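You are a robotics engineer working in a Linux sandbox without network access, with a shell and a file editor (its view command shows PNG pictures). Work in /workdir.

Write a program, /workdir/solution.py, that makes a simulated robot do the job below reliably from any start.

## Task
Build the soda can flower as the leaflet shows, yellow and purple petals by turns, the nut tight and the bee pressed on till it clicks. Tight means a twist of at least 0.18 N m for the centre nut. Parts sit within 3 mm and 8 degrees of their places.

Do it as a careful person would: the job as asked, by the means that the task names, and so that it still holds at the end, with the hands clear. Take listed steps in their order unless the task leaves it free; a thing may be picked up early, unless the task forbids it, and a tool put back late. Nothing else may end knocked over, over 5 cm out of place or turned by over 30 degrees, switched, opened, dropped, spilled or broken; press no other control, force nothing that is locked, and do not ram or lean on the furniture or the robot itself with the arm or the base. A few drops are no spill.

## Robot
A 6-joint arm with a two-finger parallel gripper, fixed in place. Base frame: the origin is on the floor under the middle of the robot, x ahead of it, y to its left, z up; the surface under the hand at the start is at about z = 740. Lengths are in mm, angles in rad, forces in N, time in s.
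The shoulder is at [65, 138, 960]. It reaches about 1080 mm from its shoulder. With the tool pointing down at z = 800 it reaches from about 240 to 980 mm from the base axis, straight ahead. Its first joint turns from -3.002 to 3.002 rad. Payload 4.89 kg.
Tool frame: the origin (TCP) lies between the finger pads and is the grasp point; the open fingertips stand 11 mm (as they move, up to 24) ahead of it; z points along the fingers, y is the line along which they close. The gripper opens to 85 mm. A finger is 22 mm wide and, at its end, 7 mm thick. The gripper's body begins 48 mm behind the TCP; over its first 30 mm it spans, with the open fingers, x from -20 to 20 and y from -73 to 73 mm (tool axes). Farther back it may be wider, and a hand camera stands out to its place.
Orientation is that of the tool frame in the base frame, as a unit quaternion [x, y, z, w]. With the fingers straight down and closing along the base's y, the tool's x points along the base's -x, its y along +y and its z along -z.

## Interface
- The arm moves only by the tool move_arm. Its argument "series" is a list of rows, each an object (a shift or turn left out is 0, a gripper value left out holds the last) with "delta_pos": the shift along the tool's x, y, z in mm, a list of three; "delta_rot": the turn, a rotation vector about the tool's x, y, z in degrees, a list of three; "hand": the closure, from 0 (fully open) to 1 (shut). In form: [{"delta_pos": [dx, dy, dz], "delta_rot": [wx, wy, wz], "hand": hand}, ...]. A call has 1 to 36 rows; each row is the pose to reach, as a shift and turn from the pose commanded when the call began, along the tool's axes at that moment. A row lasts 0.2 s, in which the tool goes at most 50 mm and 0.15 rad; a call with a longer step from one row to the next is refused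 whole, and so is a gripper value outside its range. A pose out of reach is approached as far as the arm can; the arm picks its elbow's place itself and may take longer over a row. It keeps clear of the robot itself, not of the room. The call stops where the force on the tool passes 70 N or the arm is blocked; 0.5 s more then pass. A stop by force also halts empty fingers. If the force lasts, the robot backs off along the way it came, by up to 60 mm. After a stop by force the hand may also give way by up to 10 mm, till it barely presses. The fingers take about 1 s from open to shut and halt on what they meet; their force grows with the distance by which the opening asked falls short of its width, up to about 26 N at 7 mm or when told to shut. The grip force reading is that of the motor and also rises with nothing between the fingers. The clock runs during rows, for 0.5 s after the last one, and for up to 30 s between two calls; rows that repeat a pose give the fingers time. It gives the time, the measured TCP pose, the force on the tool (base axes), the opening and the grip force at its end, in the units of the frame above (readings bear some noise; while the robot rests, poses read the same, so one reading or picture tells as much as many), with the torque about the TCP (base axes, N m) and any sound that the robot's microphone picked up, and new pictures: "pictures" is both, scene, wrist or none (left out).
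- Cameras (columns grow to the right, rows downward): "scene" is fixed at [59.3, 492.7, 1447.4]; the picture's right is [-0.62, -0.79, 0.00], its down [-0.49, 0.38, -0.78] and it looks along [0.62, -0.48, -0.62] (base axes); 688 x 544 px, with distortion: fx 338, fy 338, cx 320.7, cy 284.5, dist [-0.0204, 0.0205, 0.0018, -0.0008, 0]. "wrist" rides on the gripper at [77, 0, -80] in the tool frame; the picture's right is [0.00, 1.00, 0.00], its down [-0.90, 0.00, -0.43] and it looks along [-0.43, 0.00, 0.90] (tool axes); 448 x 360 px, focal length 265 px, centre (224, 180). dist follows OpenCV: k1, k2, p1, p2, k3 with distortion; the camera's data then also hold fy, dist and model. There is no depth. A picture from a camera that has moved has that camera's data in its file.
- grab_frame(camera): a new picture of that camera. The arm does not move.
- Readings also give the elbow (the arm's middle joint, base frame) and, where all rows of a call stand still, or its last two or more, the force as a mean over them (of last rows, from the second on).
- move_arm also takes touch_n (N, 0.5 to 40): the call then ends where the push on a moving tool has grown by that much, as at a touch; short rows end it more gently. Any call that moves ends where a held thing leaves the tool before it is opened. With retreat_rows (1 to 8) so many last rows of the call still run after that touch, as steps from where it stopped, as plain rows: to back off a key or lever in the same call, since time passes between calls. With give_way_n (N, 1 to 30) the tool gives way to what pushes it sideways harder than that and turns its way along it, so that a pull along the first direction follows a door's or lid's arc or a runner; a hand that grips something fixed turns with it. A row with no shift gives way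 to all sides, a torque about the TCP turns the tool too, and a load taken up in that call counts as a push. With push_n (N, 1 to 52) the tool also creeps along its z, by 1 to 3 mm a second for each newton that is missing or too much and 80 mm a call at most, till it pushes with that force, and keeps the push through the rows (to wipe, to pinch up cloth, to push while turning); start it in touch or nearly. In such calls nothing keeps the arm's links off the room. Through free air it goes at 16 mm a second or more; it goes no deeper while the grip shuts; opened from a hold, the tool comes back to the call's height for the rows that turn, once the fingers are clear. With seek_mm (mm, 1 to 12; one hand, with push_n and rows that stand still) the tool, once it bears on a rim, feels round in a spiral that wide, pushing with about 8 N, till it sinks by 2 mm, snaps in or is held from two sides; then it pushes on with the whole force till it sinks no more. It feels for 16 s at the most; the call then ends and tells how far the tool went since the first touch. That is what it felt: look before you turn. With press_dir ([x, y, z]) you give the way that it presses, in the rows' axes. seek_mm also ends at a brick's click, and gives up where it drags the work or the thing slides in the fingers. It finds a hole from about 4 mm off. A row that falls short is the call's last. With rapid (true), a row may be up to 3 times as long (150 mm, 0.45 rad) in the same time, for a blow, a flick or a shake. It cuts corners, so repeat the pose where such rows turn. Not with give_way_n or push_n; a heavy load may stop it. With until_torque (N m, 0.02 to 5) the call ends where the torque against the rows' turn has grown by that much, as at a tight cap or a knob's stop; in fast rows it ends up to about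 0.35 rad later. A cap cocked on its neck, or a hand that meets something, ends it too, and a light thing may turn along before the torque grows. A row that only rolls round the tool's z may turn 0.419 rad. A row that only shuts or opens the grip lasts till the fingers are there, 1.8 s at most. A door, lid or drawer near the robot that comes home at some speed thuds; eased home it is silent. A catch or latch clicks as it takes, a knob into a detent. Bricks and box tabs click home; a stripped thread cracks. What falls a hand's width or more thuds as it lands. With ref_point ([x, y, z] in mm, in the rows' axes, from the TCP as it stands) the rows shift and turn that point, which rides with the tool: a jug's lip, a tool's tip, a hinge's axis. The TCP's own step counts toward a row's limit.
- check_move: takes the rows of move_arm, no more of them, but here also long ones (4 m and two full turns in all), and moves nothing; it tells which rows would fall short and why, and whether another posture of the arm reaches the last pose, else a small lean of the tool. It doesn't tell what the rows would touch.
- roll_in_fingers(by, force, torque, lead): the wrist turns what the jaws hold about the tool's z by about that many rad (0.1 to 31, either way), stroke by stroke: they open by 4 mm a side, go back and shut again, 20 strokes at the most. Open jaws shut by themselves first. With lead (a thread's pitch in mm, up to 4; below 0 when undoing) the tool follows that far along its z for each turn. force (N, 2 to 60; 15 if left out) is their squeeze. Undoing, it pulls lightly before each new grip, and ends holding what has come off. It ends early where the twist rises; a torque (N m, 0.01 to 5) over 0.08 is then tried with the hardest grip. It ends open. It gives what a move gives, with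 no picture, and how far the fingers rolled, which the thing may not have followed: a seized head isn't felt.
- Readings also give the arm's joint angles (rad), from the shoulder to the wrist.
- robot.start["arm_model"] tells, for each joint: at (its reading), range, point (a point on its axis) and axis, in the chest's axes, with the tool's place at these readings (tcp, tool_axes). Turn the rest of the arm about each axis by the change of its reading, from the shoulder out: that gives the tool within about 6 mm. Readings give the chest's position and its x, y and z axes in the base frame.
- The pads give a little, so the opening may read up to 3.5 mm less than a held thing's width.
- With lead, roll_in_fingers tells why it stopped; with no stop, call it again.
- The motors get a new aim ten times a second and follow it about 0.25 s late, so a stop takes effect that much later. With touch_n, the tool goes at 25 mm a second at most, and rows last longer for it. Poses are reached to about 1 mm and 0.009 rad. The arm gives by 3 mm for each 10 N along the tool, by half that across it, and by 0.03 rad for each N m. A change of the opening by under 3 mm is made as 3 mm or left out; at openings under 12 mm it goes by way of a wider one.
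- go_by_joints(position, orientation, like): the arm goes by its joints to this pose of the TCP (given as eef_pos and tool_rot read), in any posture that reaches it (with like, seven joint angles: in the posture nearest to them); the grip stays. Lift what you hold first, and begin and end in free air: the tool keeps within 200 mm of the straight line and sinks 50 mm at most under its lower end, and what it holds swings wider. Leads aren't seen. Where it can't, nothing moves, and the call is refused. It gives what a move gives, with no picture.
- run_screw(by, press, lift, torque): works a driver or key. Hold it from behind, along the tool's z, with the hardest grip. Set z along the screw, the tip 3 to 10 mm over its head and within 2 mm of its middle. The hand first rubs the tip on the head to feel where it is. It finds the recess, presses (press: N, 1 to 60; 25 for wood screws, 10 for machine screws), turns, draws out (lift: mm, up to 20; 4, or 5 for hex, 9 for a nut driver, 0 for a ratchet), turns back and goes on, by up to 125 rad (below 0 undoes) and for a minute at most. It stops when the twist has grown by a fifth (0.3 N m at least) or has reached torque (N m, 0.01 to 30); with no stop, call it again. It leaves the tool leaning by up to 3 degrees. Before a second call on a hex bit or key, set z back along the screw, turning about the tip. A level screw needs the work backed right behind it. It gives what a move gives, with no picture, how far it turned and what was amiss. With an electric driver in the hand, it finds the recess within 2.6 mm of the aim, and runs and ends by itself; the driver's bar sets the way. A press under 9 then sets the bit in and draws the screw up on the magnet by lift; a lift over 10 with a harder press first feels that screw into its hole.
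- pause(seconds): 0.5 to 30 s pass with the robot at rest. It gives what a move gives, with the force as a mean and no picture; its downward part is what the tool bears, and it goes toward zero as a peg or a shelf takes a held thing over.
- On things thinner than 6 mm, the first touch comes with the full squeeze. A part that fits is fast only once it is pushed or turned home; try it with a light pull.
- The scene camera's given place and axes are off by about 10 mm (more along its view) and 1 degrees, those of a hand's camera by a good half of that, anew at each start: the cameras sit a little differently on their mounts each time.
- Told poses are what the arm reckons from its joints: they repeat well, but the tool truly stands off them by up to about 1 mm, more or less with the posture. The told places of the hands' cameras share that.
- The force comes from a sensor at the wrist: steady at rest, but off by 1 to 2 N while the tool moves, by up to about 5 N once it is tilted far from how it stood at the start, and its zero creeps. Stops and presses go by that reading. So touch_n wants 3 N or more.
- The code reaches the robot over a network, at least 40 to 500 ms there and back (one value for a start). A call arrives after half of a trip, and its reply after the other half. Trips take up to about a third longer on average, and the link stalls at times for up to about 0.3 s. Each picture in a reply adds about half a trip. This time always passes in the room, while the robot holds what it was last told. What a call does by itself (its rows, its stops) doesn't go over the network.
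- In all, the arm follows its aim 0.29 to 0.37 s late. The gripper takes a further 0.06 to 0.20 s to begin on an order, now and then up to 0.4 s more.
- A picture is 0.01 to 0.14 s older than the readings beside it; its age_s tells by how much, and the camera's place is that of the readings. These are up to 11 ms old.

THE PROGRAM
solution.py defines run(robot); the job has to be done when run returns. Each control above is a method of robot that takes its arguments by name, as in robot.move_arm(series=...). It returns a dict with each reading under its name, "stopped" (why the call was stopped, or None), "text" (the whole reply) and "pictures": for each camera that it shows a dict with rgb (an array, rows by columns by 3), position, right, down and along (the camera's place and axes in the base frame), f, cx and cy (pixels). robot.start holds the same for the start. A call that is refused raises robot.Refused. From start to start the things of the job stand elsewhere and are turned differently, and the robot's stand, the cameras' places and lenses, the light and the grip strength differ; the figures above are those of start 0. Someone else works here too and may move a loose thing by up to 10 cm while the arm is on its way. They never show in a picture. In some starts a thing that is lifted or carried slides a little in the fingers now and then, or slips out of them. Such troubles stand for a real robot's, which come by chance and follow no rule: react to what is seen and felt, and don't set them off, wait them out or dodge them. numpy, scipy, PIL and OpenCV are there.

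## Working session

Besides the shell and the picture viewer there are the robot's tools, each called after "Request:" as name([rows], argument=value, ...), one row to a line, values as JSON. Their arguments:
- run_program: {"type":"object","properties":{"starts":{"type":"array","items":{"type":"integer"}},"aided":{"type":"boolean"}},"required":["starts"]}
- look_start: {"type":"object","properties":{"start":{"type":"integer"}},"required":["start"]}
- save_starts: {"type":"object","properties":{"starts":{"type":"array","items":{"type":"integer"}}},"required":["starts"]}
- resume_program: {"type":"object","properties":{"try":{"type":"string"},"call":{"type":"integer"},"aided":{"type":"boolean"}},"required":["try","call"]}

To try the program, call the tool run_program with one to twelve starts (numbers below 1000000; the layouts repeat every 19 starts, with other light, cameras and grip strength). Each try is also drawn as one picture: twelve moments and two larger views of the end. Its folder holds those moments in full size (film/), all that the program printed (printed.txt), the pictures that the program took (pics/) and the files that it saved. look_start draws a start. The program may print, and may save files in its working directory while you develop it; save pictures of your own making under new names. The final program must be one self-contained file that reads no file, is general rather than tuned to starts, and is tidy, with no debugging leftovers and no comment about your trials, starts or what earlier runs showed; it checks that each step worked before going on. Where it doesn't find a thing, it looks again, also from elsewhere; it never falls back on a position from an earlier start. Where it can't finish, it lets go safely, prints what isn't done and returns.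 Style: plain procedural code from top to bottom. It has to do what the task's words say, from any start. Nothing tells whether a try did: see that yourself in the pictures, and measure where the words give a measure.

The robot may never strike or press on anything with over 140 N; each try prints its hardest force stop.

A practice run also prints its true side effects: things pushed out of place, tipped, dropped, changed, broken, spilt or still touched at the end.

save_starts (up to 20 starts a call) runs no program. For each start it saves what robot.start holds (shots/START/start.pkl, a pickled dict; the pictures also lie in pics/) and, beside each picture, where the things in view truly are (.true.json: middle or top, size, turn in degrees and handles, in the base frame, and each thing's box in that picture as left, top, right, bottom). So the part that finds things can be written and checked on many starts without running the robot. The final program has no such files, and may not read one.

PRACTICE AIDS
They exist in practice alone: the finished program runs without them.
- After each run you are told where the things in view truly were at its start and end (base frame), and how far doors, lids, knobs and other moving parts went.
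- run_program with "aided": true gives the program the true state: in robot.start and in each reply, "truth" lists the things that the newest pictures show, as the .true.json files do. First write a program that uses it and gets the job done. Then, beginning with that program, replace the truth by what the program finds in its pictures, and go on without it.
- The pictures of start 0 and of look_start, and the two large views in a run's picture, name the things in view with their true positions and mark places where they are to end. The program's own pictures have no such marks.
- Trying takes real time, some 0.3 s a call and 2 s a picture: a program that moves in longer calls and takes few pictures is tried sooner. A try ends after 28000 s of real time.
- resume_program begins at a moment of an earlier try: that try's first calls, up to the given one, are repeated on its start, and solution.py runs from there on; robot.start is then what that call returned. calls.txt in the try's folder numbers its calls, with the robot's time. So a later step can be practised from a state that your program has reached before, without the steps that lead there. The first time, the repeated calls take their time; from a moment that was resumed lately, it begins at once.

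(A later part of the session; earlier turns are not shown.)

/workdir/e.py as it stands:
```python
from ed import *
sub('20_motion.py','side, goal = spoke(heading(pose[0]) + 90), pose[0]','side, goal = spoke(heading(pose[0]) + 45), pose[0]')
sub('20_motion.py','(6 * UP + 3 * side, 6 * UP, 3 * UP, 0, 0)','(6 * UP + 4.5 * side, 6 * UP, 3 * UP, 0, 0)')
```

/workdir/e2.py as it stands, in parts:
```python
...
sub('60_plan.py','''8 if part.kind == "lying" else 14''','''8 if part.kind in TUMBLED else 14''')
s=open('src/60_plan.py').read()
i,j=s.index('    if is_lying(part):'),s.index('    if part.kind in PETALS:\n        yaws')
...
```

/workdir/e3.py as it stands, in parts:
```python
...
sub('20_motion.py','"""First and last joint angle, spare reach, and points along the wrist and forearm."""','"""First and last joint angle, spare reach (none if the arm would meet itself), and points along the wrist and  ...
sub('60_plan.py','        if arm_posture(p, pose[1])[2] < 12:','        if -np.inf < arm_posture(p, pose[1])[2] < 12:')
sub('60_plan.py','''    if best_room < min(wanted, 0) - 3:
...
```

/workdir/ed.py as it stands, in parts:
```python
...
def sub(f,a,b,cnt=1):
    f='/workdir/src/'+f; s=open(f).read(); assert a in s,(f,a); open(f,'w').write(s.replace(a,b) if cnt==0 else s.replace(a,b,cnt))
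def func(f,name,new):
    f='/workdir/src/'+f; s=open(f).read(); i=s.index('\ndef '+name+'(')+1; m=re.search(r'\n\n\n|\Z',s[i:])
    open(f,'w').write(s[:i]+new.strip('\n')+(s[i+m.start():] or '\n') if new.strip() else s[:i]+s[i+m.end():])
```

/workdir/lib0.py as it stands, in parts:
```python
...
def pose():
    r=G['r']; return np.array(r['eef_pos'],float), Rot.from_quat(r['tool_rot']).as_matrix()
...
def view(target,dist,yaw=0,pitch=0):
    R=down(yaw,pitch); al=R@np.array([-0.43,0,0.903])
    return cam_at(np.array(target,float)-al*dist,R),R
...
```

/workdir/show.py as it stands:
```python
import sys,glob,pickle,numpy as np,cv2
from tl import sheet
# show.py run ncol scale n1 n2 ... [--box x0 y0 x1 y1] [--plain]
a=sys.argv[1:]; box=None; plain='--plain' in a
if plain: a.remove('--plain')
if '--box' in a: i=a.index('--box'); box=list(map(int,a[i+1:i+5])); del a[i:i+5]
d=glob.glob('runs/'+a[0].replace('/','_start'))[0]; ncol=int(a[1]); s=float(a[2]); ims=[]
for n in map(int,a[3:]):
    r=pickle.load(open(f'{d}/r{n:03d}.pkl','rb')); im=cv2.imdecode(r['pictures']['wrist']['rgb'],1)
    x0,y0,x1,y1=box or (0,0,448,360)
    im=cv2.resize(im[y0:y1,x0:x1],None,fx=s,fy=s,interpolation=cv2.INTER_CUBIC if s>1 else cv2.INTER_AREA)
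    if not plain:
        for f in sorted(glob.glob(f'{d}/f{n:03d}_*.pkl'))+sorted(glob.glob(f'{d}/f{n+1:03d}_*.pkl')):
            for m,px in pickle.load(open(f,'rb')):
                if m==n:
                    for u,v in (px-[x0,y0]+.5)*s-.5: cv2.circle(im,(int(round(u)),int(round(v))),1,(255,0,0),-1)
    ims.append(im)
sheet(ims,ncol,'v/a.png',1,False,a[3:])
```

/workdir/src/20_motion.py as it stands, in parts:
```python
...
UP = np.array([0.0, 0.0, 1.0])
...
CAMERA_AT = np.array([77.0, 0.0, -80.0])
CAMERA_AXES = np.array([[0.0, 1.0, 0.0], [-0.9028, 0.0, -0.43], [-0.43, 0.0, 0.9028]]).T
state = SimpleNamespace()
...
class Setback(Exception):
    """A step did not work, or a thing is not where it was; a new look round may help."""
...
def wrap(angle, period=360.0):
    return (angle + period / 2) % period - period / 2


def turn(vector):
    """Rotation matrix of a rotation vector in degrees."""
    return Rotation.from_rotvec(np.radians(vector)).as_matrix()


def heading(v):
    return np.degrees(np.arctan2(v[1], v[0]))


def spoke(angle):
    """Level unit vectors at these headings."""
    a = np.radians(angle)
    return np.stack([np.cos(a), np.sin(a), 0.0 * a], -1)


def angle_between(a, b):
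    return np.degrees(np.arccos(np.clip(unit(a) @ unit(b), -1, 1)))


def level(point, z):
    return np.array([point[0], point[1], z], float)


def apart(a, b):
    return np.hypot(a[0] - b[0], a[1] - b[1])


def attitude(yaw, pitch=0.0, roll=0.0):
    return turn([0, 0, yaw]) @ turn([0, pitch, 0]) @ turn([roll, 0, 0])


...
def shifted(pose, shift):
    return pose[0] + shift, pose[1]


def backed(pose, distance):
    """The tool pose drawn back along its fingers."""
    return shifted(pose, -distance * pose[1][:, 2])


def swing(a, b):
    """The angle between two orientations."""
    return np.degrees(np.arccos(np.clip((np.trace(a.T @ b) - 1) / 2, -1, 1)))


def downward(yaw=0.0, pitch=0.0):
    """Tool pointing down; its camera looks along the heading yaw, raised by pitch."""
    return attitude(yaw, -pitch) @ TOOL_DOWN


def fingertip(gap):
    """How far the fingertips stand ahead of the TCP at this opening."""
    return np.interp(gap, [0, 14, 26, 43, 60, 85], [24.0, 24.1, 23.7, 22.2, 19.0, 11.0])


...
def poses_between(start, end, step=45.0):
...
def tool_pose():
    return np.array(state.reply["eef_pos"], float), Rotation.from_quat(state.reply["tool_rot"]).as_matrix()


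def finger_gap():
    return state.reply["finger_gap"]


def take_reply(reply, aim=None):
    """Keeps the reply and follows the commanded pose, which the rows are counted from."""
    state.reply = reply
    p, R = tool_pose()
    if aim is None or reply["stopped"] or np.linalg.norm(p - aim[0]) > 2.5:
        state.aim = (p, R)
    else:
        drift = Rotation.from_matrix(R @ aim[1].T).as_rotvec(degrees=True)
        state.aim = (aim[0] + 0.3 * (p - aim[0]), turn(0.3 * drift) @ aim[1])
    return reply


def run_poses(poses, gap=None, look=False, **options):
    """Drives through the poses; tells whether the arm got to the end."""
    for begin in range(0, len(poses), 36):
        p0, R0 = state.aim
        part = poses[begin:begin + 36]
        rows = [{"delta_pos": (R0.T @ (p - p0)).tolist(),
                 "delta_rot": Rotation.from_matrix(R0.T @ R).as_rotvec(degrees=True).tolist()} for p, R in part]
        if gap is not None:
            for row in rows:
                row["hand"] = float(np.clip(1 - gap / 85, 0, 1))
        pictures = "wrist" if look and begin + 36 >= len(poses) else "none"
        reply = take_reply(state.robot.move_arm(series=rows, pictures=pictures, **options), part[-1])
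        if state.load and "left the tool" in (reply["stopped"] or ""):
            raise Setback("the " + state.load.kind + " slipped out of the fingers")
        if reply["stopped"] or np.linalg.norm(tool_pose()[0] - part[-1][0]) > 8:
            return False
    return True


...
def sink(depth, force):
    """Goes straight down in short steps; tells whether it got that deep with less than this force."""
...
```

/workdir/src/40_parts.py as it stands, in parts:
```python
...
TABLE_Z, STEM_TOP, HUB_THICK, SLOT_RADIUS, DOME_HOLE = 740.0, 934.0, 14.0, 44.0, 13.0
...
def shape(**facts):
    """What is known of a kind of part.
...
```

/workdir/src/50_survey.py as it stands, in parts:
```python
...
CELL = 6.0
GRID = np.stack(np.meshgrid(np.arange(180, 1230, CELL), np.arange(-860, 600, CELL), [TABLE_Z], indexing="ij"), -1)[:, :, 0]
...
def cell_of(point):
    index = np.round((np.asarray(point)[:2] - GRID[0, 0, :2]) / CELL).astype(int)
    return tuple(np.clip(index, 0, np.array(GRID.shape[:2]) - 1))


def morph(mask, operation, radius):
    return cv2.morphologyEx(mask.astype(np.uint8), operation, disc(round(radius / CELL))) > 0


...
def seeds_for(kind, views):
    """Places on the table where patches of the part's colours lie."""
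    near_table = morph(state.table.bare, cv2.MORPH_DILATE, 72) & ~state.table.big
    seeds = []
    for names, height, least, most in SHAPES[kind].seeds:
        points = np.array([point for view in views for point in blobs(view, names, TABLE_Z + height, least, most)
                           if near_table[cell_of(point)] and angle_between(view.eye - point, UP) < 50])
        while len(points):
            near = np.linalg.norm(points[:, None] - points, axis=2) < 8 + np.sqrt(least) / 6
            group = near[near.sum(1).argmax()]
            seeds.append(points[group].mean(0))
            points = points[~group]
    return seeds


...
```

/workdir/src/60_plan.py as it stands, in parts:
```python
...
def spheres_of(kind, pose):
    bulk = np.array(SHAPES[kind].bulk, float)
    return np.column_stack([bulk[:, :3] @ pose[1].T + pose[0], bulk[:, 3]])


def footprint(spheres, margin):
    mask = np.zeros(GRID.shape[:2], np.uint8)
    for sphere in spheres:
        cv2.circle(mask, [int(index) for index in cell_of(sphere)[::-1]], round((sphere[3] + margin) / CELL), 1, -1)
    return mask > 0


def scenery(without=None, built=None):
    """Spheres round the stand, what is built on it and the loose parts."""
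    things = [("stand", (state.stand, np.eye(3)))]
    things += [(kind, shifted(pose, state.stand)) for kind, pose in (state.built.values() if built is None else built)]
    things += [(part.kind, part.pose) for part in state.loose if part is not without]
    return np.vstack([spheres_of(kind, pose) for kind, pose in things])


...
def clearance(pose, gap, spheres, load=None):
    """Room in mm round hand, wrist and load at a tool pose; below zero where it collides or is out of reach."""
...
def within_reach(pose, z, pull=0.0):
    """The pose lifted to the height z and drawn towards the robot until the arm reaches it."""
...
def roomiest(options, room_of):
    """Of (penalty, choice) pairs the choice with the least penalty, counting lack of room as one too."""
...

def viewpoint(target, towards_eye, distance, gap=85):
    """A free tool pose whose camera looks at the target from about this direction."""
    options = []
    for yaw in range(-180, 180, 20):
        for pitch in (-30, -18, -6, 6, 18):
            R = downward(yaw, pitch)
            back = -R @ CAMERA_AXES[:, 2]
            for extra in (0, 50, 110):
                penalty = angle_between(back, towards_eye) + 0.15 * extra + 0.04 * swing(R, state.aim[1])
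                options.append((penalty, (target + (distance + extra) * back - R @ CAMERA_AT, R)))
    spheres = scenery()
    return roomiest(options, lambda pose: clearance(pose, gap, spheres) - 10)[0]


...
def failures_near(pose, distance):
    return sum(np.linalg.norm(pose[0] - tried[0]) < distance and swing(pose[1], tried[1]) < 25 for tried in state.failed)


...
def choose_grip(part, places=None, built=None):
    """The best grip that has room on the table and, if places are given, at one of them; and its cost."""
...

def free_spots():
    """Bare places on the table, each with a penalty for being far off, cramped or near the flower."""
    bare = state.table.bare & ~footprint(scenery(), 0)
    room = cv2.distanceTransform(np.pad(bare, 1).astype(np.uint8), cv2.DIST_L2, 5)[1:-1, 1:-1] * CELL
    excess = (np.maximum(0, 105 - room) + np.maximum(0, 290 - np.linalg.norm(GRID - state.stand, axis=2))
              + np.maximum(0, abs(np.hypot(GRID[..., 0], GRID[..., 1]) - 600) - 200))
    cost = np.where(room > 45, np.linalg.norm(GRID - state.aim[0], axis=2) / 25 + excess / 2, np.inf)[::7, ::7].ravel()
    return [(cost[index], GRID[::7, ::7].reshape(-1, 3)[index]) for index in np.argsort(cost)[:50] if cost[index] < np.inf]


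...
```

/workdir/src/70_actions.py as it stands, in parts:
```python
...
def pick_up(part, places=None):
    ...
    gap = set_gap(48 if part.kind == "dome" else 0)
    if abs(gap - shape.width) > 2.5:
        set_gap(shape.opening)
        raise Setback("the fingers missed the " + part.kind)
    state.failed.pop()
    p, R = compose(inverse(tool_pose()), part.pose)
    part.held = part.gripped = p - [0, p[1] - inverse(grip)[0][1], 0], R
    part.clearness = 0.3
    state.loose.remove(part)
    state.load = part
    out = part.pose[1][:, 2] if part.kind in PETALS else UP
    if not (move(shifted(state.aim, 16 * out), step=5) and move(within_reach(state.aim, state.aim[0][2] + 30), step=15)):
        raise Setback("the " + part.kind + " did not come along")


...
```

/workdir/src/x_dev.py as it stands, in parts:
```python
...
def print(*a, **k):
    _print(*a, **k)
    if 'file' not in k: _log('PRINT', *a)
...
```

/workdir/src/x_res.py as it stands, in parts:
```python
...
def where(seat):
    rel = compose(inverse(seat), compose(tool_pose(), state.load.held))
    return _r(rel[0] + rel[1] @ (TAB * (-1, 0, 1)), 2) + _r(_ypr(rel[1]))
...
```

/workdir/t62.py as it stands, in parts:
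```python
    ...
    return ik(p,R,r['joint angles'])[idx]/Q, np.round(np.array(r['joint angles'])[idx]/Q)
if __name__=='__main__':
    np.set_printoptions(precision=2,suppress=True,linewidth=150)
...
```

```bash
cd /workdir && for s in 52 55 56; do echo == $s; grep -m1 -B14 "PRINT Setback: the petal on its side is not" runs/035_start$s/log.txt | cut -c1-220; done; echo == 038/8;  grep -m2 -B9 "PRINT Setback: the purple is not" runs/038_start8/log.txt | cut -c1-220
```

```text
== 52
 pick petal on its side (566.0 383.1 745.8)(-68.6 -14.0 -89.8)
    #28 102s move  (577.9 400.5 815.9) (-120 -18 0) F (-1.4 -0.3 0.8) g 85.1 PIC 
    #29 108s move  (592.2 392.7 825.0) (21 5 0) F (-0.5 -0.2 -0.1) g 60.3 PIC 
   fit1 share 0.35 (567.3 383.1 746.8)(-66.5 -14.5 -89.7) moved (1.3 -0.1 1.0) (-0.5 -0.3 2.1)
  measure petal on its side 0.41 (567.3 383.1 746.8)(-66.5 -14.5 -89.7)
   fit2 share 0.36 (567.2 382.9 746.6)(-65.3 -13.4 -90.8) moved (2.2 0.5 0.4) (-0.0 0.5 -0.1)
  measure petal on its side 0.39 (567.2 382.9 746.6)(-65.3 -13.4 -90.8)
  recheck 0.41 truth yellow p (588.0 363.0 754.0) yaw -49.0 tilt 90
    #30 110s move  (593.6 393.7 826.2) (23 5 0) F (-0.5 -0.4 0.2) g 19.2  
    #31 112s move  (589.5 393.2 788.5) (24 5 -0) F (-0.1 -0.4 0.3) g 19.2 PIC 
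   fit3 share 0.34 (567.7 383.4 747.4)(-66.9 -14.3 -89.4) moved (0.4 0.3 0.6) (0.3 -0.2 -0.3)
  measure petal on its side 0.34 (567.7 383.4 747.4)(-66.9 -14.3 -89.4)
   fit4 share 0.33 (566.6 383.2 746.6)(-63.7 -13.9 -88.4) moved (1.9 -0.1 -0.7) (1.0 -0.5 -0.4)
  measure petal on its side 0.35 (566.6 383.2 746.6)(-63.7 -13.9 -88.4)
PRINT Setback: the petal on its side is not where it was
== 55
  closer petal on its side(881.8 -16.9 746.9)(-65.6 -13.4 90.1)0.71 petal on its side(842.2 -4.8 746.1)(70.6 -13.1 90.0)0.65 missing []
 find_flower
    #396 846s move  (754.2 -104.2 985.0) (-60 -6 0) F (-0.5 0.1 -1.4) g 84.8 PIC 
    #397 850s move  (750.7 -126.0 984.6) (40 -6 0) F (-1.1 -0.1 -0.6) g 84.8 PIC 
  track True (762.0 -117.3 879.0)(20.7 0.0 0.0) truth slotted  (762.0 -117.0 892.0) yaw 93.0 tilt 0
  slots ....ypy.yp
   POLL wait 850.4 y-51:894/5 y165:894/5 y-122:894/4 [([762.0, -117.0, 892.0], 93.0, 0)]
 pick petal on its side (842.2 -4.8 746.1)(70.6 -13.1 90.0)
    #398 858s move  (847.0 -4.1 819.6) (-160 -6 -0) F (-0.9 -0.5 -0.7) g 84.8 PIC 
    #399 863s move  (867.9 -14.3 825.0) (-19 5 -0) F (-1.1 -0.2 -0.7) g 60.0 PIC 
   fit79 share 0.80 (842.1 -4.8 746.4)(70.3 -14.3 90.1) moved (-0.0 0.0 0.3) (1.1 -0.3 -0.3)
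  measure petal on its side 0.42 (842.1 -4.8 746.4)(70.3 -14.3 90.1)
   fit80 share 0.80 (842.1 -4.8 746.4)(70.3 -14.2 90.1) moved (1.0 -1.4 0.2) (1.3 -0.6 2.6)
  measure petal on its side 0.42 (842.1 -4.8 746.4)(70.3 -14.2 90.1)
PRINT Setback: the petal on its side is not where it was
== 56
  closer petal on its side(702.5 132.4 747.5)(-0.6 -13.7 91.2)0.78 missing []
 find_flower
    #349 756s move  (704.9 -0.5 984.8) (-40 -6 -0) F (-0.6 0.0 0.2) g 84.7 PIC 
    #350 759s move  (705.2 -18.9 984.6) (40 -6 -0) F (-0.8 -0.3 0.6) g 84.7 PIC 
  track True (716.0 -9.6 879.2)(41.7 0.0 0.0) truth slotted  (716.0 -10.0 892.0) yaw -67.0 tilt 0
  slots y...y.y.y.
   POLL wait 759.1 y-175:894/4 y-103:894/5 y-31:895/7 y42:894/5 [([716.0, -10.0, 892.0], -67.0, 0)]
 pick petal on its side (702.5 132.4 747.5)(-0.6 -13.7 91.2)
    #351 763s move  (733.2 77.0 915.2) (120 -6 0) F (-0.7 0.9 -0.9) g 84.7 PIC 
    #352 772s move  (702.3 103.1 826.1) (-90 6 0) F (-0.9 0.5 0.8) g 60.0 PIC 
   fit76 share 0.69 (702.2 132.5 746.9)(-0.6 -13.5 91.1) moved (-0.3 0.1 -0.6) (-0.0 0.2 -0.1)
  measure petal on its side 0.56 (702.2 132.5 746.9)(-0.6 -13.5 91.1)
   fit77 share 0.68 (702.3 132.5 747.0)(-0.7 -13.2 91.0) moved (-0.7 0.3 -0.9) (0.1 0.3 4.3)
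  measure petal on its side 0.56 (702.3 132.5 747.0)(-0.7 -13.2 91.0)
PRINT Setback: the petal on its side is not where it was
== 038/8
  track True (664.8 -62.8 878.9)(25.3 0.0 0.0) truth slotted  (665.0 -63.0 892.0) yaw -83.0 tilt 0
  slots y.y.y.y.y.
   POLL wait 790.0 y170:895/1 y-48:895/1 y26:895/1 y97:894/5 y-119:894/5 [([665.0, -63.0, 892.0], -83.0, 0)]
STEP 1 purple #386
 pick purple (630.6 104.6 759.5)(-0.2 2.8 -2.5)
    #387 793s move  (663.8 75.4 885.1) (80 -6 0) F (-1.2 -1.1 -0.4) g 85.1 PIC 
    #388 800s move  (635.0 108.9 851.8) (-90 -3 -3) F (-0.1 -0.5 -0.1) g 60.5 PIC 
   fit78 share 0.45 (630.3 103.8 758.1)(-0.1 2.8 -0.7) moved (-0.3 -0.8 -1.5) (1.8 0.0 -0.0)
   fit79 share 0.45 (630.3 103.7 758.0)(-0.2 2.9 -0.8) moved (0.0 -0.8 -0.9) (2.4 -0.7 1.1)
PRINT Setback: the purple is not where it was
--
  track True (665.0 -62.7 878.9)(25.1 0.0 0.0) truth slotted  (665.0 -63.0 892.0) yaw -83.0 tilt 0
  slots y.y.y.y.y.
   POLL wait 846.6 y170:895/1 y-48:895/1 y26:895/1 y97:894/5 y-119:894/5 [([665.0, -63.0, 892.0], -83.0, 0)]
STEP 1 purple #407
 pick purple (630.5 104.5 759.7)(0.3 3.3 -2.3)
    #408 849s move  (663.2 76.0 885.6) (80 -6 -0) F (-1.1 -1.3 -0.4) g 85.1 PIC 
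    #409 857s move  (635.5 108.1 852.2) (-90 -2 -3) F (-0.5 -0.3 0.2) g 60.5 PIC 
   fit80 share 0.45 (630.5 104.0 758.3)(-0.3 2.9 0.0) moved (-0.1 -0.5 -1.4) (2.3 -0.4 -0.7)
   fit81 share 0.46 (630.5 103.9 758.1)(-0.3 2.9 -0.1) moved (0.0 -0.4 -0.9) (2.7 -0.7 0.7)
PRINT Setback: the purple is not where it was
```

```bash
cd /workdir && python3 show.py 035/52 3 1.3 28 29 31 && cp v/a.png v/b1.png && python3 show.py 035/55 2 1.3 398 399 && cp v/a.png v/b2.png && python3 show.py 035/56 2 1.3 351 352 && cp v/a.png v/b3.png && python3 show.py 038/8 2 1.3 387 388 && python3 -c "
import cv2,numpy as np
r=[cv2.imread('v/'+n+'.png') for n in ('b1','b2','b3','a')]
w=r[1].shape[1]//2
t=[r[0][:,:w],r[0][:,w:2*w],r[0][:,2*w:3*w],r[1][:,:w],r[1][:,w:2*w],r[2][:,:w],r[2][:,w:2*w],r[3][:,:w],r[3][:,w:2*w]]
cv2.imwrite('v/a.png',np.vstack([np.hstack(t[i:i+3]) for i in (0,3,6)]))"
```

```text
(no output)
```

View /workdir/v/a.png

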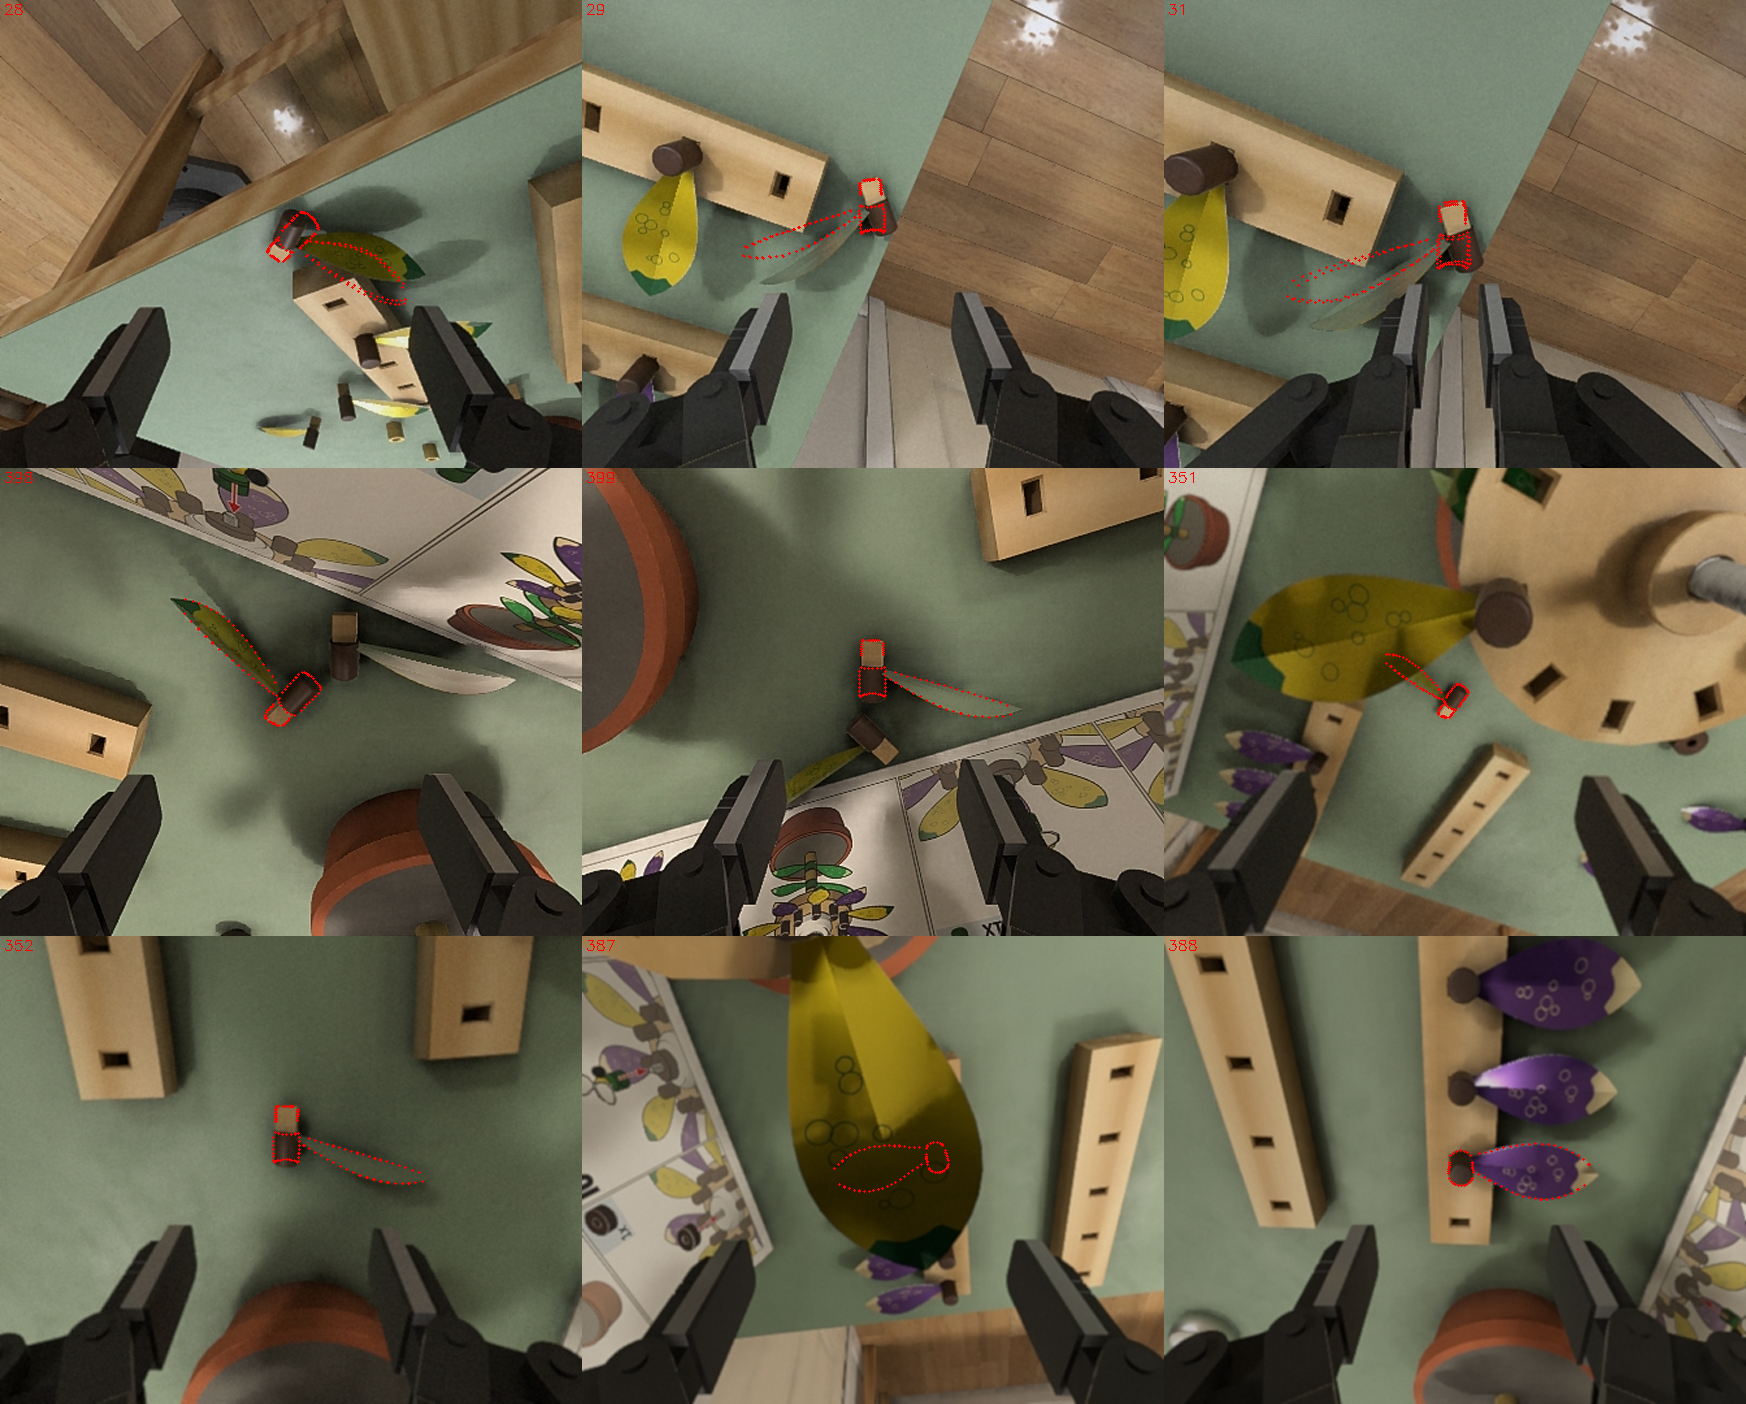

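```bash
cd /workdir && cat > t71.py <<'EOF'
import glob,re,numpy as np
E=[]
for f in glob.glob('runs/061_start*/log.txt'):
    L=open(f).read().split('\n')
    for i,l in enumerate(L):
        if l.startswith('VARIANT'):
            j=i-1; P=[]
            while L[j].startswith('    #'): P.insert(0,L[j]); j-=1
            tab=np.array(list(map(float,re.search(r'\(([-\d. ]+)\)',L[j]).group(1).split())))
            P.insert(0,L[j-1]); z=np.array([float(re.search(r'\(([-\d. ]+)\)',p).group(1).split()[2]) for p in P])
            depth=tab[2]+11.7-0.9; n=len(z)-1
            e=z-z[0]+depth*np.arange(n+1)/n
            if n==6: E.append(e)
E=np.array(E); print(len(E)); print(np.round(E[:25],1)); print(E.mean(0).round(2),E.std(0).round(2))
print('last vs prev',np.std(E[:,6]-E[:,5]),'vs mean',np.std(E[:,6]-E[:,:6].mean(1)),np.mean(E[:,6]-E[:,:6].mean(1)))
EOF
python3 t71.py; for f in runs/0[2-6]*/log.txt; do grep -B2 "heard: snap" $f | awk -v f=$f '{print f,$0}' | cut -c1-140; done | head -40
```

```text
58
[[ 0.   0.   0.2  0.1  0.3  0.3  0.3]
 [ 0.  -0.4  0.8  0.8  0.5  0.5  0.5]
 [ 0.  -0.3 -0.1 -0.2 -0.3 -0.4 -0.2]
 [ 0.   0.   0.2  0.2 -0.   0.2  0.2]
 [ 0.   0.3  0.  -0.2  0.1  0.2  0.4]
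 [ 0.   0.2  0.3  0.4  0.1  0.1  0.4]
 [ 0.   0.2 -0.   0.1  0.3  0.3  0.1]
 [ 0.   0.   0.3  0.2  0.2  0.5  0.2]
 [ 0.  -0.1  0.1 -0.2 -0.3  0.1 -0.1]
 [ 0.   0.1 -0.2 -0.2  0.2  0.1  0.1]
 [ 0.  -0.1  0.4  0.2  0.2  0.4  0.3]
 [ 0.   0.4 -0.   0.2 -0.   0.1 -0.3]
 [ 0.  -0.3 -0.5 -0.7 -0.5 -0.4 -0.6]
 [ 0.   0.4  0.3  0.3  0.2  0.7  0.5]
 [ 0.   0.3 -0.  -0.1  0.2 -0.2 -0.1]
 [ 0.   0.2  0.1  0.2  0.1  0.3 -0. ]
 [ 0.  -0.1  0.1 -0.1  0.1 -0.2 -0.3]
 [ 0.   0.1 -0.1 -0.3 -0.2 -0.5 -0.3]
 [ 0.   0.2  0.1 -0.2 -0.3 -0.3 -0.1]
 [ 0.  -0.3 -0.1  0.1  0.  -0.   0. ]
 [ 0.   0.1  0.3  0.2  0.2  0.2  0.2]
 [ 0.  -0.  -0.1 -0.3 -0.2 -0.2 -0.1]
 [ 0.  -0.1  0.1  0.1  0.1  0.2  0.1]
 [ 0.  -0.3 -0.1 -0.2 -0.2 -0.3  0. ]
 [ 0.   0.1  0.1 -0.   0.  -0.1  0.1]]
[ 0.   -0.03  0.01  0.02  0.02  0.01 -0.  ] [0.   0.2  0.26 0.28 0.3  0.33 0.34]
last vs prev 0.21023920154315814 vs mean 0.23318297134209306 -0.006752873563221784
runs/022_start1/log.txt     #411 1100s move  (756.8 24.6 959.2) (-32 -0 -0) F (0.2 0.0 4.3) g 47.5  
runs/022_start1/log.txt     #412 1102s move  (757.0 24.6 959.1) (-32 -0 -0) F (0.0 -0.2 8.2) g 47.5  
runs/022_start1/log.txt     #413 1103s move  (756.8 24.5 958.2) (-32 -0 -0) F (-1.1 0.4 10.1) g 47.5   heard: snap
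runs/022_start12/log.txt     #361 941s move  (725.2 13.5 959.3) (-33 0 -0) F (-4.3 2.6 5.9) g 47.5  
runs/022_start12/log.txt     #362 942s move  (725.2 13.6 958.8) (-33 -0 -0) F (-2.3 1.4 8.9) g 47.5  
runs/022_start12/log.txt     #363 944s move  (725.1 13.9 958.3) (-33 -0 -0) F (-3.1 2.1 13.2) g 47.5   heard: snap
runs/022_start16/log.txt     #490 1257s move T (618.2 -229.2 959.7) (-18 -0 0) F (-2.6 1.1 4.1) g 47.5  
runs/022_start16/log.txt     #491 1258s move  (618.3 -229.1 959.5) (-18 -0 0) F (-2.5 1.5 6.0) g 47.5  
runs/022_start16/log.txt     #492 1259s move  (617.9 -229.1 958.5) (-18 -0 0) F (-1.9 -0.5 8.8) g 47.5   heard: snap
runs/022_start4/log.txt     #367 1029s move  (691.9 -143.1 959.4) (-46 0 -0) F (1.0 0.5 3.0) g 47.7  
runs/022_start4/log.txt     #368 1030s move  (692.5 -143.3 959.1) (-46 0 0) F (0.5 0.5 7.0) g 47.7  
runs/022_start4/log.txt     #369 1032s move  (692.3 -143.2 958.3) (-46 -0 -0) F (-2.2 1.5 10.2) g 47.7   heard: snap
runs/022_start8/log.txt     #366 956s move  (656.9 -149.9 959.4) (-48 -0 0) F (-0.4 -1.3 4.0) g 47.5  
runs/022_start8/log.txt     #367 957s move  (657.1 -150.1 959.3) (-48 -0 0) F (-0.9 -1.0 8.4) g 47.5  
runs/022_start8/log.txt     #368 958s move  (656.6 -150.0 958.3) (-48 -0 0) F (-3.2 -0.4 11.5) g 47.5   heard: snap
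runs/023_start22/log.txt     #554 1380s move T (695.3 -50.0 959.3) (-51 0 0) F (-2.6 3.1 6.3) g 47.6  
runs/023_start22/log.txt     #555 1381s move  (695.3 -49.9 959.0) (-51 -0 0) F (-1.1 1.2 9.4) g 47.6  
runs/023_start22/log.txt     #556 1382s move  (695.2 -49.8 958.2) (-51 -0 0) F (-2.0 1.6 12.2) g 47.6   heard: snap
runs/023_start24/log.txt     #386 1021s move  (744.6 -55.0 958.9) (-33 -1 0) F (2.8 0.7 6.2) g 47.2  
runs/023_start24/log.txt     #387 1022s move  (744.6 -55.1 958.7) (-33 -1 0) F (2.5 2.6 10.3) g 47.2  
runs/023_start24/log.txt     #388 1023s move  (745.2 -55.0 957.7) (-33 -1 0) F (3.1 3.0 13.0) g 47.2   heard: snap
runs/023_start26/log.txt     #477 1199s move  (664.0 -135.9 959.6) (-44 0 -0) F (-1.2 0.1 3.3) g 47.6  
runs/023_start26/log.txt     #478 1200s move  (664.2 -136.1 959.5) (-44 -0 -0) F (-1.4 0.1 7.9) g 47.6  
runs/023_start26/log.txt     #479 1201s move  (663.8 -136.3 958.5) (-44 0 0) F (-2.5 0.9 9.9) g 47.6   heard: snap
runs/023_start31/log.txt     #399 1020s move  (724.9 13.9 959.8) (-28 0 -0) F (-0.1 0.9 4.5) g 47.5  
runs/023_start31/log.txt     #400 1022s move  (725.0 13.7 959.5) (-28 0 -0) F (-2.1 2.1 9.2) g 47.5  
runs/023_start31/log.txt     #401 1023s move  (724.8 13.8 958.5) (-28 -0 0) F (-1.7 1.9 12.1) g 47.5   heard: snap
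runs/023_start34/log.txt     #410 993s move  (768.9 -91.5 959.4) (-19 -0 -0) F (-0.7 0.1 4.5) g 47.7  
runs/023_start34/log.txt     #411 994s move  (769.0 -91.6 959.2) (-19 -0 -0) F (-1.2 -0.1 8.0) g 47.7  
runs/023_start34/log.txt     #412 995s move  (768.7 -91.8 958.3) (-19 -0 -0) F (-3.0 0.4 10.6) g 47.7   heard: snap
runs/023_start44/log.txt     #375 1097s move T (648.2 -179.5 959.5) (-85 -1 0) F (-0.6 0.4 4.9) g 47.6  
runs/023_start44/log.txt     #376 1098s move  (648.3 -179.6 959.3) (-85 -1 0) F (-0.9 0.9 8.8) g 47.6  
runs/023_start44/log.txt     #377 1100s move  (648.0 -179.7 958.3) (-85 -1 -0) F (-2.5 1.0 11.6) g 47.6   heard: snap
runs/025_start4/log.txt     #455 1170s move T (693.0 -143.5 959.0) (-43 -0 0) F (0.2 0.4 4.4) g 47.7  
runs/025_start4/log.txt     #456 1171s move  (693.3 -143.6 958.8) (-43 -0 0) F (-0.3 0.4 8.3) g 47.7  
runs/025_start4/log.txt     #457 1172s move  (692.6 -143.6 957.7) (-43 -0 1) F (-1.7 1.1 10.5) g 47.7   heard: snap
runs/035_start39/log.txt     #488 1179s move  (757.2 26.2 959.3) (-24 -0 -0) F (-0.1 -0.2 3.8) g 47.6  
runs/035_start39/log.txt     #489 1180s move  (757.4 26.1 959.2) (-24 -0 -0) F (-0.3 -0.4 7.8) g 47.6  
runs/035_start39/log.txt     #490 1181s move  (757.2 25.7 958.1) (-24 -0 -0) F (-0.2 -2.3 10.1) g 47.6   heard: snap
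runs/035_start41/log.txt     #849 2119s move T (695.4 -50.6 959.7) (17 0 0) F (-3.7 -0.1 4.5) g 47.6  
```

```bash
cd /workdir && rm -rf src_bak_d && cp -r src src_bak_d && cat ed.py && cat > e1.py <<'EOF'
from ed import sub, func
# ---- motion
sub('20_motion.py', '''    state.reply = reply
    p, R = tool_pose()
''', '''    state.reply = reply
    state.clicks += any(line.startswith("heard") and ("snap" in line or "click" in line) for line in reply["text"].splitlines())
    p, R = tool_pose()
''')
sub('20_motion.py', '''            raise Setback("the " + state.load.kind + " slipped out of the fingers")
''', '''            kind, state.load = state.load.kind, None
            raise Setback("the " + kind + " slipped out of the fingers")
''')
func('20_motion.py', 'sink', '''def sink(z, force):
    """Goes straight down to this height in short steps; tells whether it got there with less than this force."""
    rest = np.array(state.reply["wrist_force"])
    for steps_left in range(int(np.ceil((tool_pose()[0][2] - z) / 2.2)), 0, -1):
        run_poses([shifted(state.aim, (z - tool_pose()[0][2]) / steps_left * UP)] * 2)
        if np.linalg.norm(state.reply["wrist_force"] - rest) > force:
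            return False
    return True
''')
# ---- planning
func('60_plan.py', 'travel', '''def way_out(pose, back, z, pull):
    """Via poses that draw a low hand back along its fingers and then lift it to the height z."""
    drawn = backed(pose, back * (pose[0][2] < 900))
    return [drawn, within_reach(drawn, z, pull)]


def pace(leg):
    """The length of a row on this leg: short where the hand is low and near the stand."""
    near = any(p[2] < 960 and apart(p, state.stand) < 280 for p, _ in poses_between(*leg))
    return 24.0 if near else 45.0


def travel(goal, gap=None, look=False):
    """Goes to a tool pose by the first way that has room; tells whether the arm got there."""
    start, spheres = state.aim, scenery()
    width = max(finger_gap(), gap or 0)
    load = spheres_of(state.load.kind, state.load.held) if state.load else None
    wanted = min(18, clearance(start, width, spheres, load) - 1, clearance(goal, width, spheres, load) - 1)
    ways = [[]] + [way_out(start, backs[0], z, pull) + way_out(goal, backs[1], z, pull)[::-1]
                   for backs in ((0, 0), (130, 0), (0, 130), (130, 130))
                   for pull in (0, 60, 160) for z in (max(start[0][2], goal[0][2], 880), 1010, 1070)]
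    best_room, best_legs = -np.inf, None
    for way in ways:
        corners = [start]
        for via in way:
            if min(np.linalg.norm(via[0] - other[0]) for other in (corners[-1], goal)) > 3:
                corners.append(via)
        legs = list(zip(corners, corners[1:] + [goal]))
        room = min(clearance(pose, width, spheres, load) for leg in legs for pose in poses_between(*leg, step=18))
        if room > best_room:
            best_room, best_legs = room, legs
        if room >= wanted:
            break
    poses = [pose for leg in best_legs for pose in poses_between(*leg, pace(leg)) + [leg[1]]]
    return best_room > min(wanted, 0) - 3 and run_poses(poses, gap=gap, look=look)
''')
func('60_plan.py', 'viewpoint', '''def in_shade(target, towards_eye, spheres):
    """Whether one of the spheres hides the target from this direction."""
    offsets = spheres[:, :3] - target
    along = offsets @ towards_eye
    return ((along > 35) & (np.linalg.norm(offsets - along[:, None] * towards_eye, axis=1) < spheres[:, 3] + 16)).any()


def viewpoint(target, towards_eye, distance, gap=85):
    """A free tool pose whose camera looks at the target from about this direction, past the flower if it is on the table."""
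    options, spheres = [], scenery()
    for yaw in range(-180, 180, 20):
        for pitch in (-30, -18, -6, 6, 18, 28):
            R = downward(yaw, pitch)
            back = -R @ CAMERA_AXES[:, 2]
            penalty = angle_between(back, towards_eye) + 0.04 * swing(R, state.aim[1]) + 70 * (target[2] < 790 and in_shade(target, back, spheres))
            options += [(penalty + 0.15 * extra, (target + (distance + extra) * back - R @ CAMERA_AT, R)) for extra in (0, 50, 110)]
    return roomiest(options, lambda pose: clearance(pose, gap, spheres) - 10)[0]
''')
func('60_plan.py', 'free_spots', '''def elbow_room(without=None):
    """For each place on the table, a penalty for being cramped, near the flower or awkward to reach; and the bare room round it."""
    bare = state.table.bare & ~footprint(scenery(without), 0)
    room = cv2.distanceTransform(np.pad(bare, 1).astype(np.uint8), cv2.DIST_L2, 5)[1:-1, 1:-1] * CELL
    return (np.maximum(0, 105 - room) + np.maximum(0, 290 - np.linalg.norm(GRID - state.stand, axis=2))
            + np.maximum(0, abs(np.hypot(GRID[..., 0], GRID[..., 1]) - 600) - 200)) / 2, room


def free_spots():
    """Bare places on the table, each with a penalty."""
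    penalty, room = elbow_room()
    cost = np.where(room > 45, np.linalg.norm(GRID - state.aim[0], axis=2) / 25 + penalty, np.inf)[::7, ::7].ravel()
    return [(cost[index], GRID[::7, ::7].reshape(-1, 3)[index]) for index in np.argsort(cost)[:50] if cost[index] < np.inf]
''')
open('src/60_plan.py', 'a').write('''

def pushes_for(part):
    """The ways in which the part can slide to a better place: a penalty, where the fingertips begin, and their stroke."""
    body, others, cramped = spheres_of(part.kind, part.pose), scenery(part), elbow_room(part)[0]
    inland, pushes = morph(state.table.top, cv2.MORPH_ERODE, 40), []

    def room(shift):
        centres = body[:, :3] + shift
        return (np.minimum(state.obstacles.query(centres)[0], (cdist(centres, others[:, :3]) - others[:, 3]).min(1)) - body[:, 3]).min()

    for way in spoke(np.arange(0, 360, 20)):
        offsets = body[:, :3] - part.pose[0]
        in_lane = abs(offsets @ np.cross(UP, way)) < body[:, 3] + 12
        behind = max([8.0, *(body[:, 3] - offsets @ way)[in_lane]]) + 14
        for length in (30, 60, 100):
            if min(room(s * way) for s in range(10, length + 1, 10)) > min(0, room(0 * way)) - 3 and inland[cell_of(part.pose[0] + length * way)]:
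                penalty = cramped[cell_of(part.pose[0] + length * way)] + behind / 3
                pushes.append((penalty, level(part.pose[0] - behind * way, TABLE_Z), (length + min(behind, 30) - 8) * way))
    return pushes


def choose_push(part):
    """The best tool pose from which shut fingers can push the part into the open, and their stroke."""
    options, spheres, others = [], scenery(), scenery(part)
    leans = [(0, 0)] + [(lean, side) for lean in (20, 35, 48) for side in range(0, 360, 30)]
    for penalty, start, stroke in pushes_for(part):
        for lean, side in leans:
            for yaw in range(0, 360, 90):
                R = turn(lean * spoke(side + 90)) @ downward(yaw + (side if lean else heading(stroke)))
                tool = start + (3 + 11 * np.sin(np.radians(lean))) * UP - fingertip(0) * R[:, 2], R
                options.append((penalty + lean / 3, (tool, stroke)))

    def room_of(push):
        tool, stroke = push
        room = -1 if failures_near(tool, 20) else clearance(tool, 0, spheres)
        return room if room < 0 else min(*[clearance(backed(tool, distance), 0, spheres) for distance in (20, 45, 70)],
                                         *[clearance(shifted(tool, share * stroke), 0, others) for share in (0, 0.3, 0.6, 1)])

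    return roomiest(options, room_of)[0]
''')
sub('50_survey.py', 'angle_between(view.eye - point, UP) < 50', 'angle_between(view.eye - point, UP) < 58')
EOF
python3 e1.py; cat > t72.py <<'EOF'
from dev import *
import time
def ck(d,n):
    vars(state).update(pickle.load(open('runs/%s/ck%03d.pkl'%(d.replace('/','_start'),n),'rb')))
if __name__=='__main__':
    ck('061/24',116)
    part=[p for p in state.loose if p.kind=='leaves'][0]; print(part.pose[0],choose_grip(part))
    t=time.time(); r=choose_push(part); print(r and (r[0][0].round(),r[0][1][:,2].round(2),r[1].round()),time.time()-t)
    for d,n in (('061/53',706),('061/8',576)):
        ck(d,max(int(f[-7:-4]) for f in glob.glob('runs/%s/ck*.pkl'%d.replace('/','_start')) if int(f[-7:-4])<=n)); print(state.stand,len(state.built))
        rng=np.random.default_rng(0)
        for k in range(14):
            a=k*360/14; r=rng.uniform(62,130); yaw=a+rng.uniform(-100,100)
            part=SimpleNamespace(kind='petal on its side',pose=(level(state.stand+r*spoke(a),746.3),attitude(yaw,-13.6,90*rng.choice([-1,1]))),score=1)
            state.loose.append(part); t=time.time()
            g=choose_grip(part)[0]; p=None if g else choose_push(part)
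            print('a %d r %d yaw %d'%(a,r,wrap(yaw-a)),'grip' if g else p and ('lean %.0f'%angle_between(p[0][1][:,2],-UP),'way %.0f len %.0f'%(wrap(heading(p[1])-a),np.linalg.norm(p[1]))),'%.1fs'%(time.time()-t))
            state.loose.remove(part)
EOF
sed -i 's/            state.loose.remove(part)/            state.loose.pop()/' t72.py; python3 t72.py
```

```text
import re
def sub(f,a,b,cnt=1):
    f='/workdir/src/'+f; s=open(f).read(); assert a in s,(f,a); open(f,'w').write(s.replace(a,b) if cnt==0 else s.replace(a,b,cnt))
def func(f,name,new):
    f='/workdir/src/'+f; s=open(f).read(); i=s.index('\ndef '+name+'(')+1; m=re.search(r'\n\n\n|\Z',s[i:])
    open(f,'w').write(s[:i]+new.strip('\n')+(s[i+m.start():] or '\n') if new.strip() else s[:i]+s[i+m.end():])
[ 796.92696955 -235.06735135  740.00014381] (None, inf)
(array([ 811., -154.,  767.]), array([ 0.,  0., -1.]), array([-14., -81.,   0.])) 0.11395072937011719
[768.48201381 -92.26832341 740.        ] 16
a 0 r 105 yaw -46 None 1.8s
a 25 r 63 yaw 62 ('lean 35', 'way -106 len 52') 1.9s
a 51 r 124 yaw 21 ('lean 20', 'way -111 len 49') 1.5s
a 77 r 98 yaw 87 ('lean 20', 'way 103 len 116') 0.4s
a 102 r 117 yaw -99 ('lean 35', 'way -103 len 45') 0.9s
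a 128 r 64 yaw 45 None 1.6s
a 154 r 73 yaw 72 ('lean 35', 'way 86 len 114') 0.7s
a 180 r 82 yaw -15 ('lean 35', 'way -80 len 117') 0.5s
a 205 r 63 yaw -75 None 1.7s
a 231 r 106 yaw 23 ('lean 35', 'way 9 len 114') 0.4s
a 257 r 88 yaw 99 ('lean 48', 'way 43 len 117') 0.8s
a 282 r 108 yaw 30 ('lean 35', 'way -63 len 118') 0.5s
a 308 r 108 yaw -22 ('lean 35', 'way -69 len 116') 0.4s
a 334 r 111 yaw 5 ('lean 35', 'way 126 len 47') 1.4s
[ 655.90965378 -149.64477976  740.        ] 14
a 0 r 105 yaw -46 None 2.2s
a 25 r 63 yaw 62 ('lean 20', 'way -106 len 52') 2.7s
a 51 r 124 yaw 21 ('lean 20', 'way 49 len 118') 0.6s
a 77 r 98 yaw 87 grip 0.0s
a 102 r 117 yaw -99 grip 0.0s
a 128 r 64 yaw 45 None 2.4s
a 154 r 73 yaw 72 ('lean 35', 'way 86 len 114') 0.7s
a 180 r 82 yaw -15 ('lean 48', 'way 60 len 122') 0.8s
a 205 r 63 yaw -75 None 2.7s
a 231 r 106 yaw 23 grip 0.0s
a 257 r 88 yaw 99 ('lean 35', 'way 63 len 116') 0.3s
a 282 r 108 yaw 30 ('lean 20', 'way 17 len 114') 0.4s
a 308 r 108 yaw -22 ('lean 35', 'way -29 len 114') 0.3s
a 334 r 111 yaw 5 None 2.5s
```

```bash
cd /workdir && diff -rq src src_bak_d; grep -n "^def " src/60_plan.py | tail -14
```

```text
Files src/20_motion.py and src_bak_d/20_motion.py differ
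Files src/50_survey.py and src_bak_d/50_survey.py differ
Files src/60_plan.py and src_bak_d/60_plan.py differ
164:def whole_flower():
170:def hub_pose():
174:def places_for(kind):
183:def grips_for(part, to_place):
208:def turning_grips(part):
221:def failures_near(pose, distance):
225:def grip_room(part, grip, spheres):
230:def place_room(kind, tool, spheres):
235:def choose_grip(part, places=None, built=None):
253:def elbow_room(without=None):
261:def free_spots():
268:def resting_place(part):
285:def pushes_for(part):
305:def choose_push(part):
```

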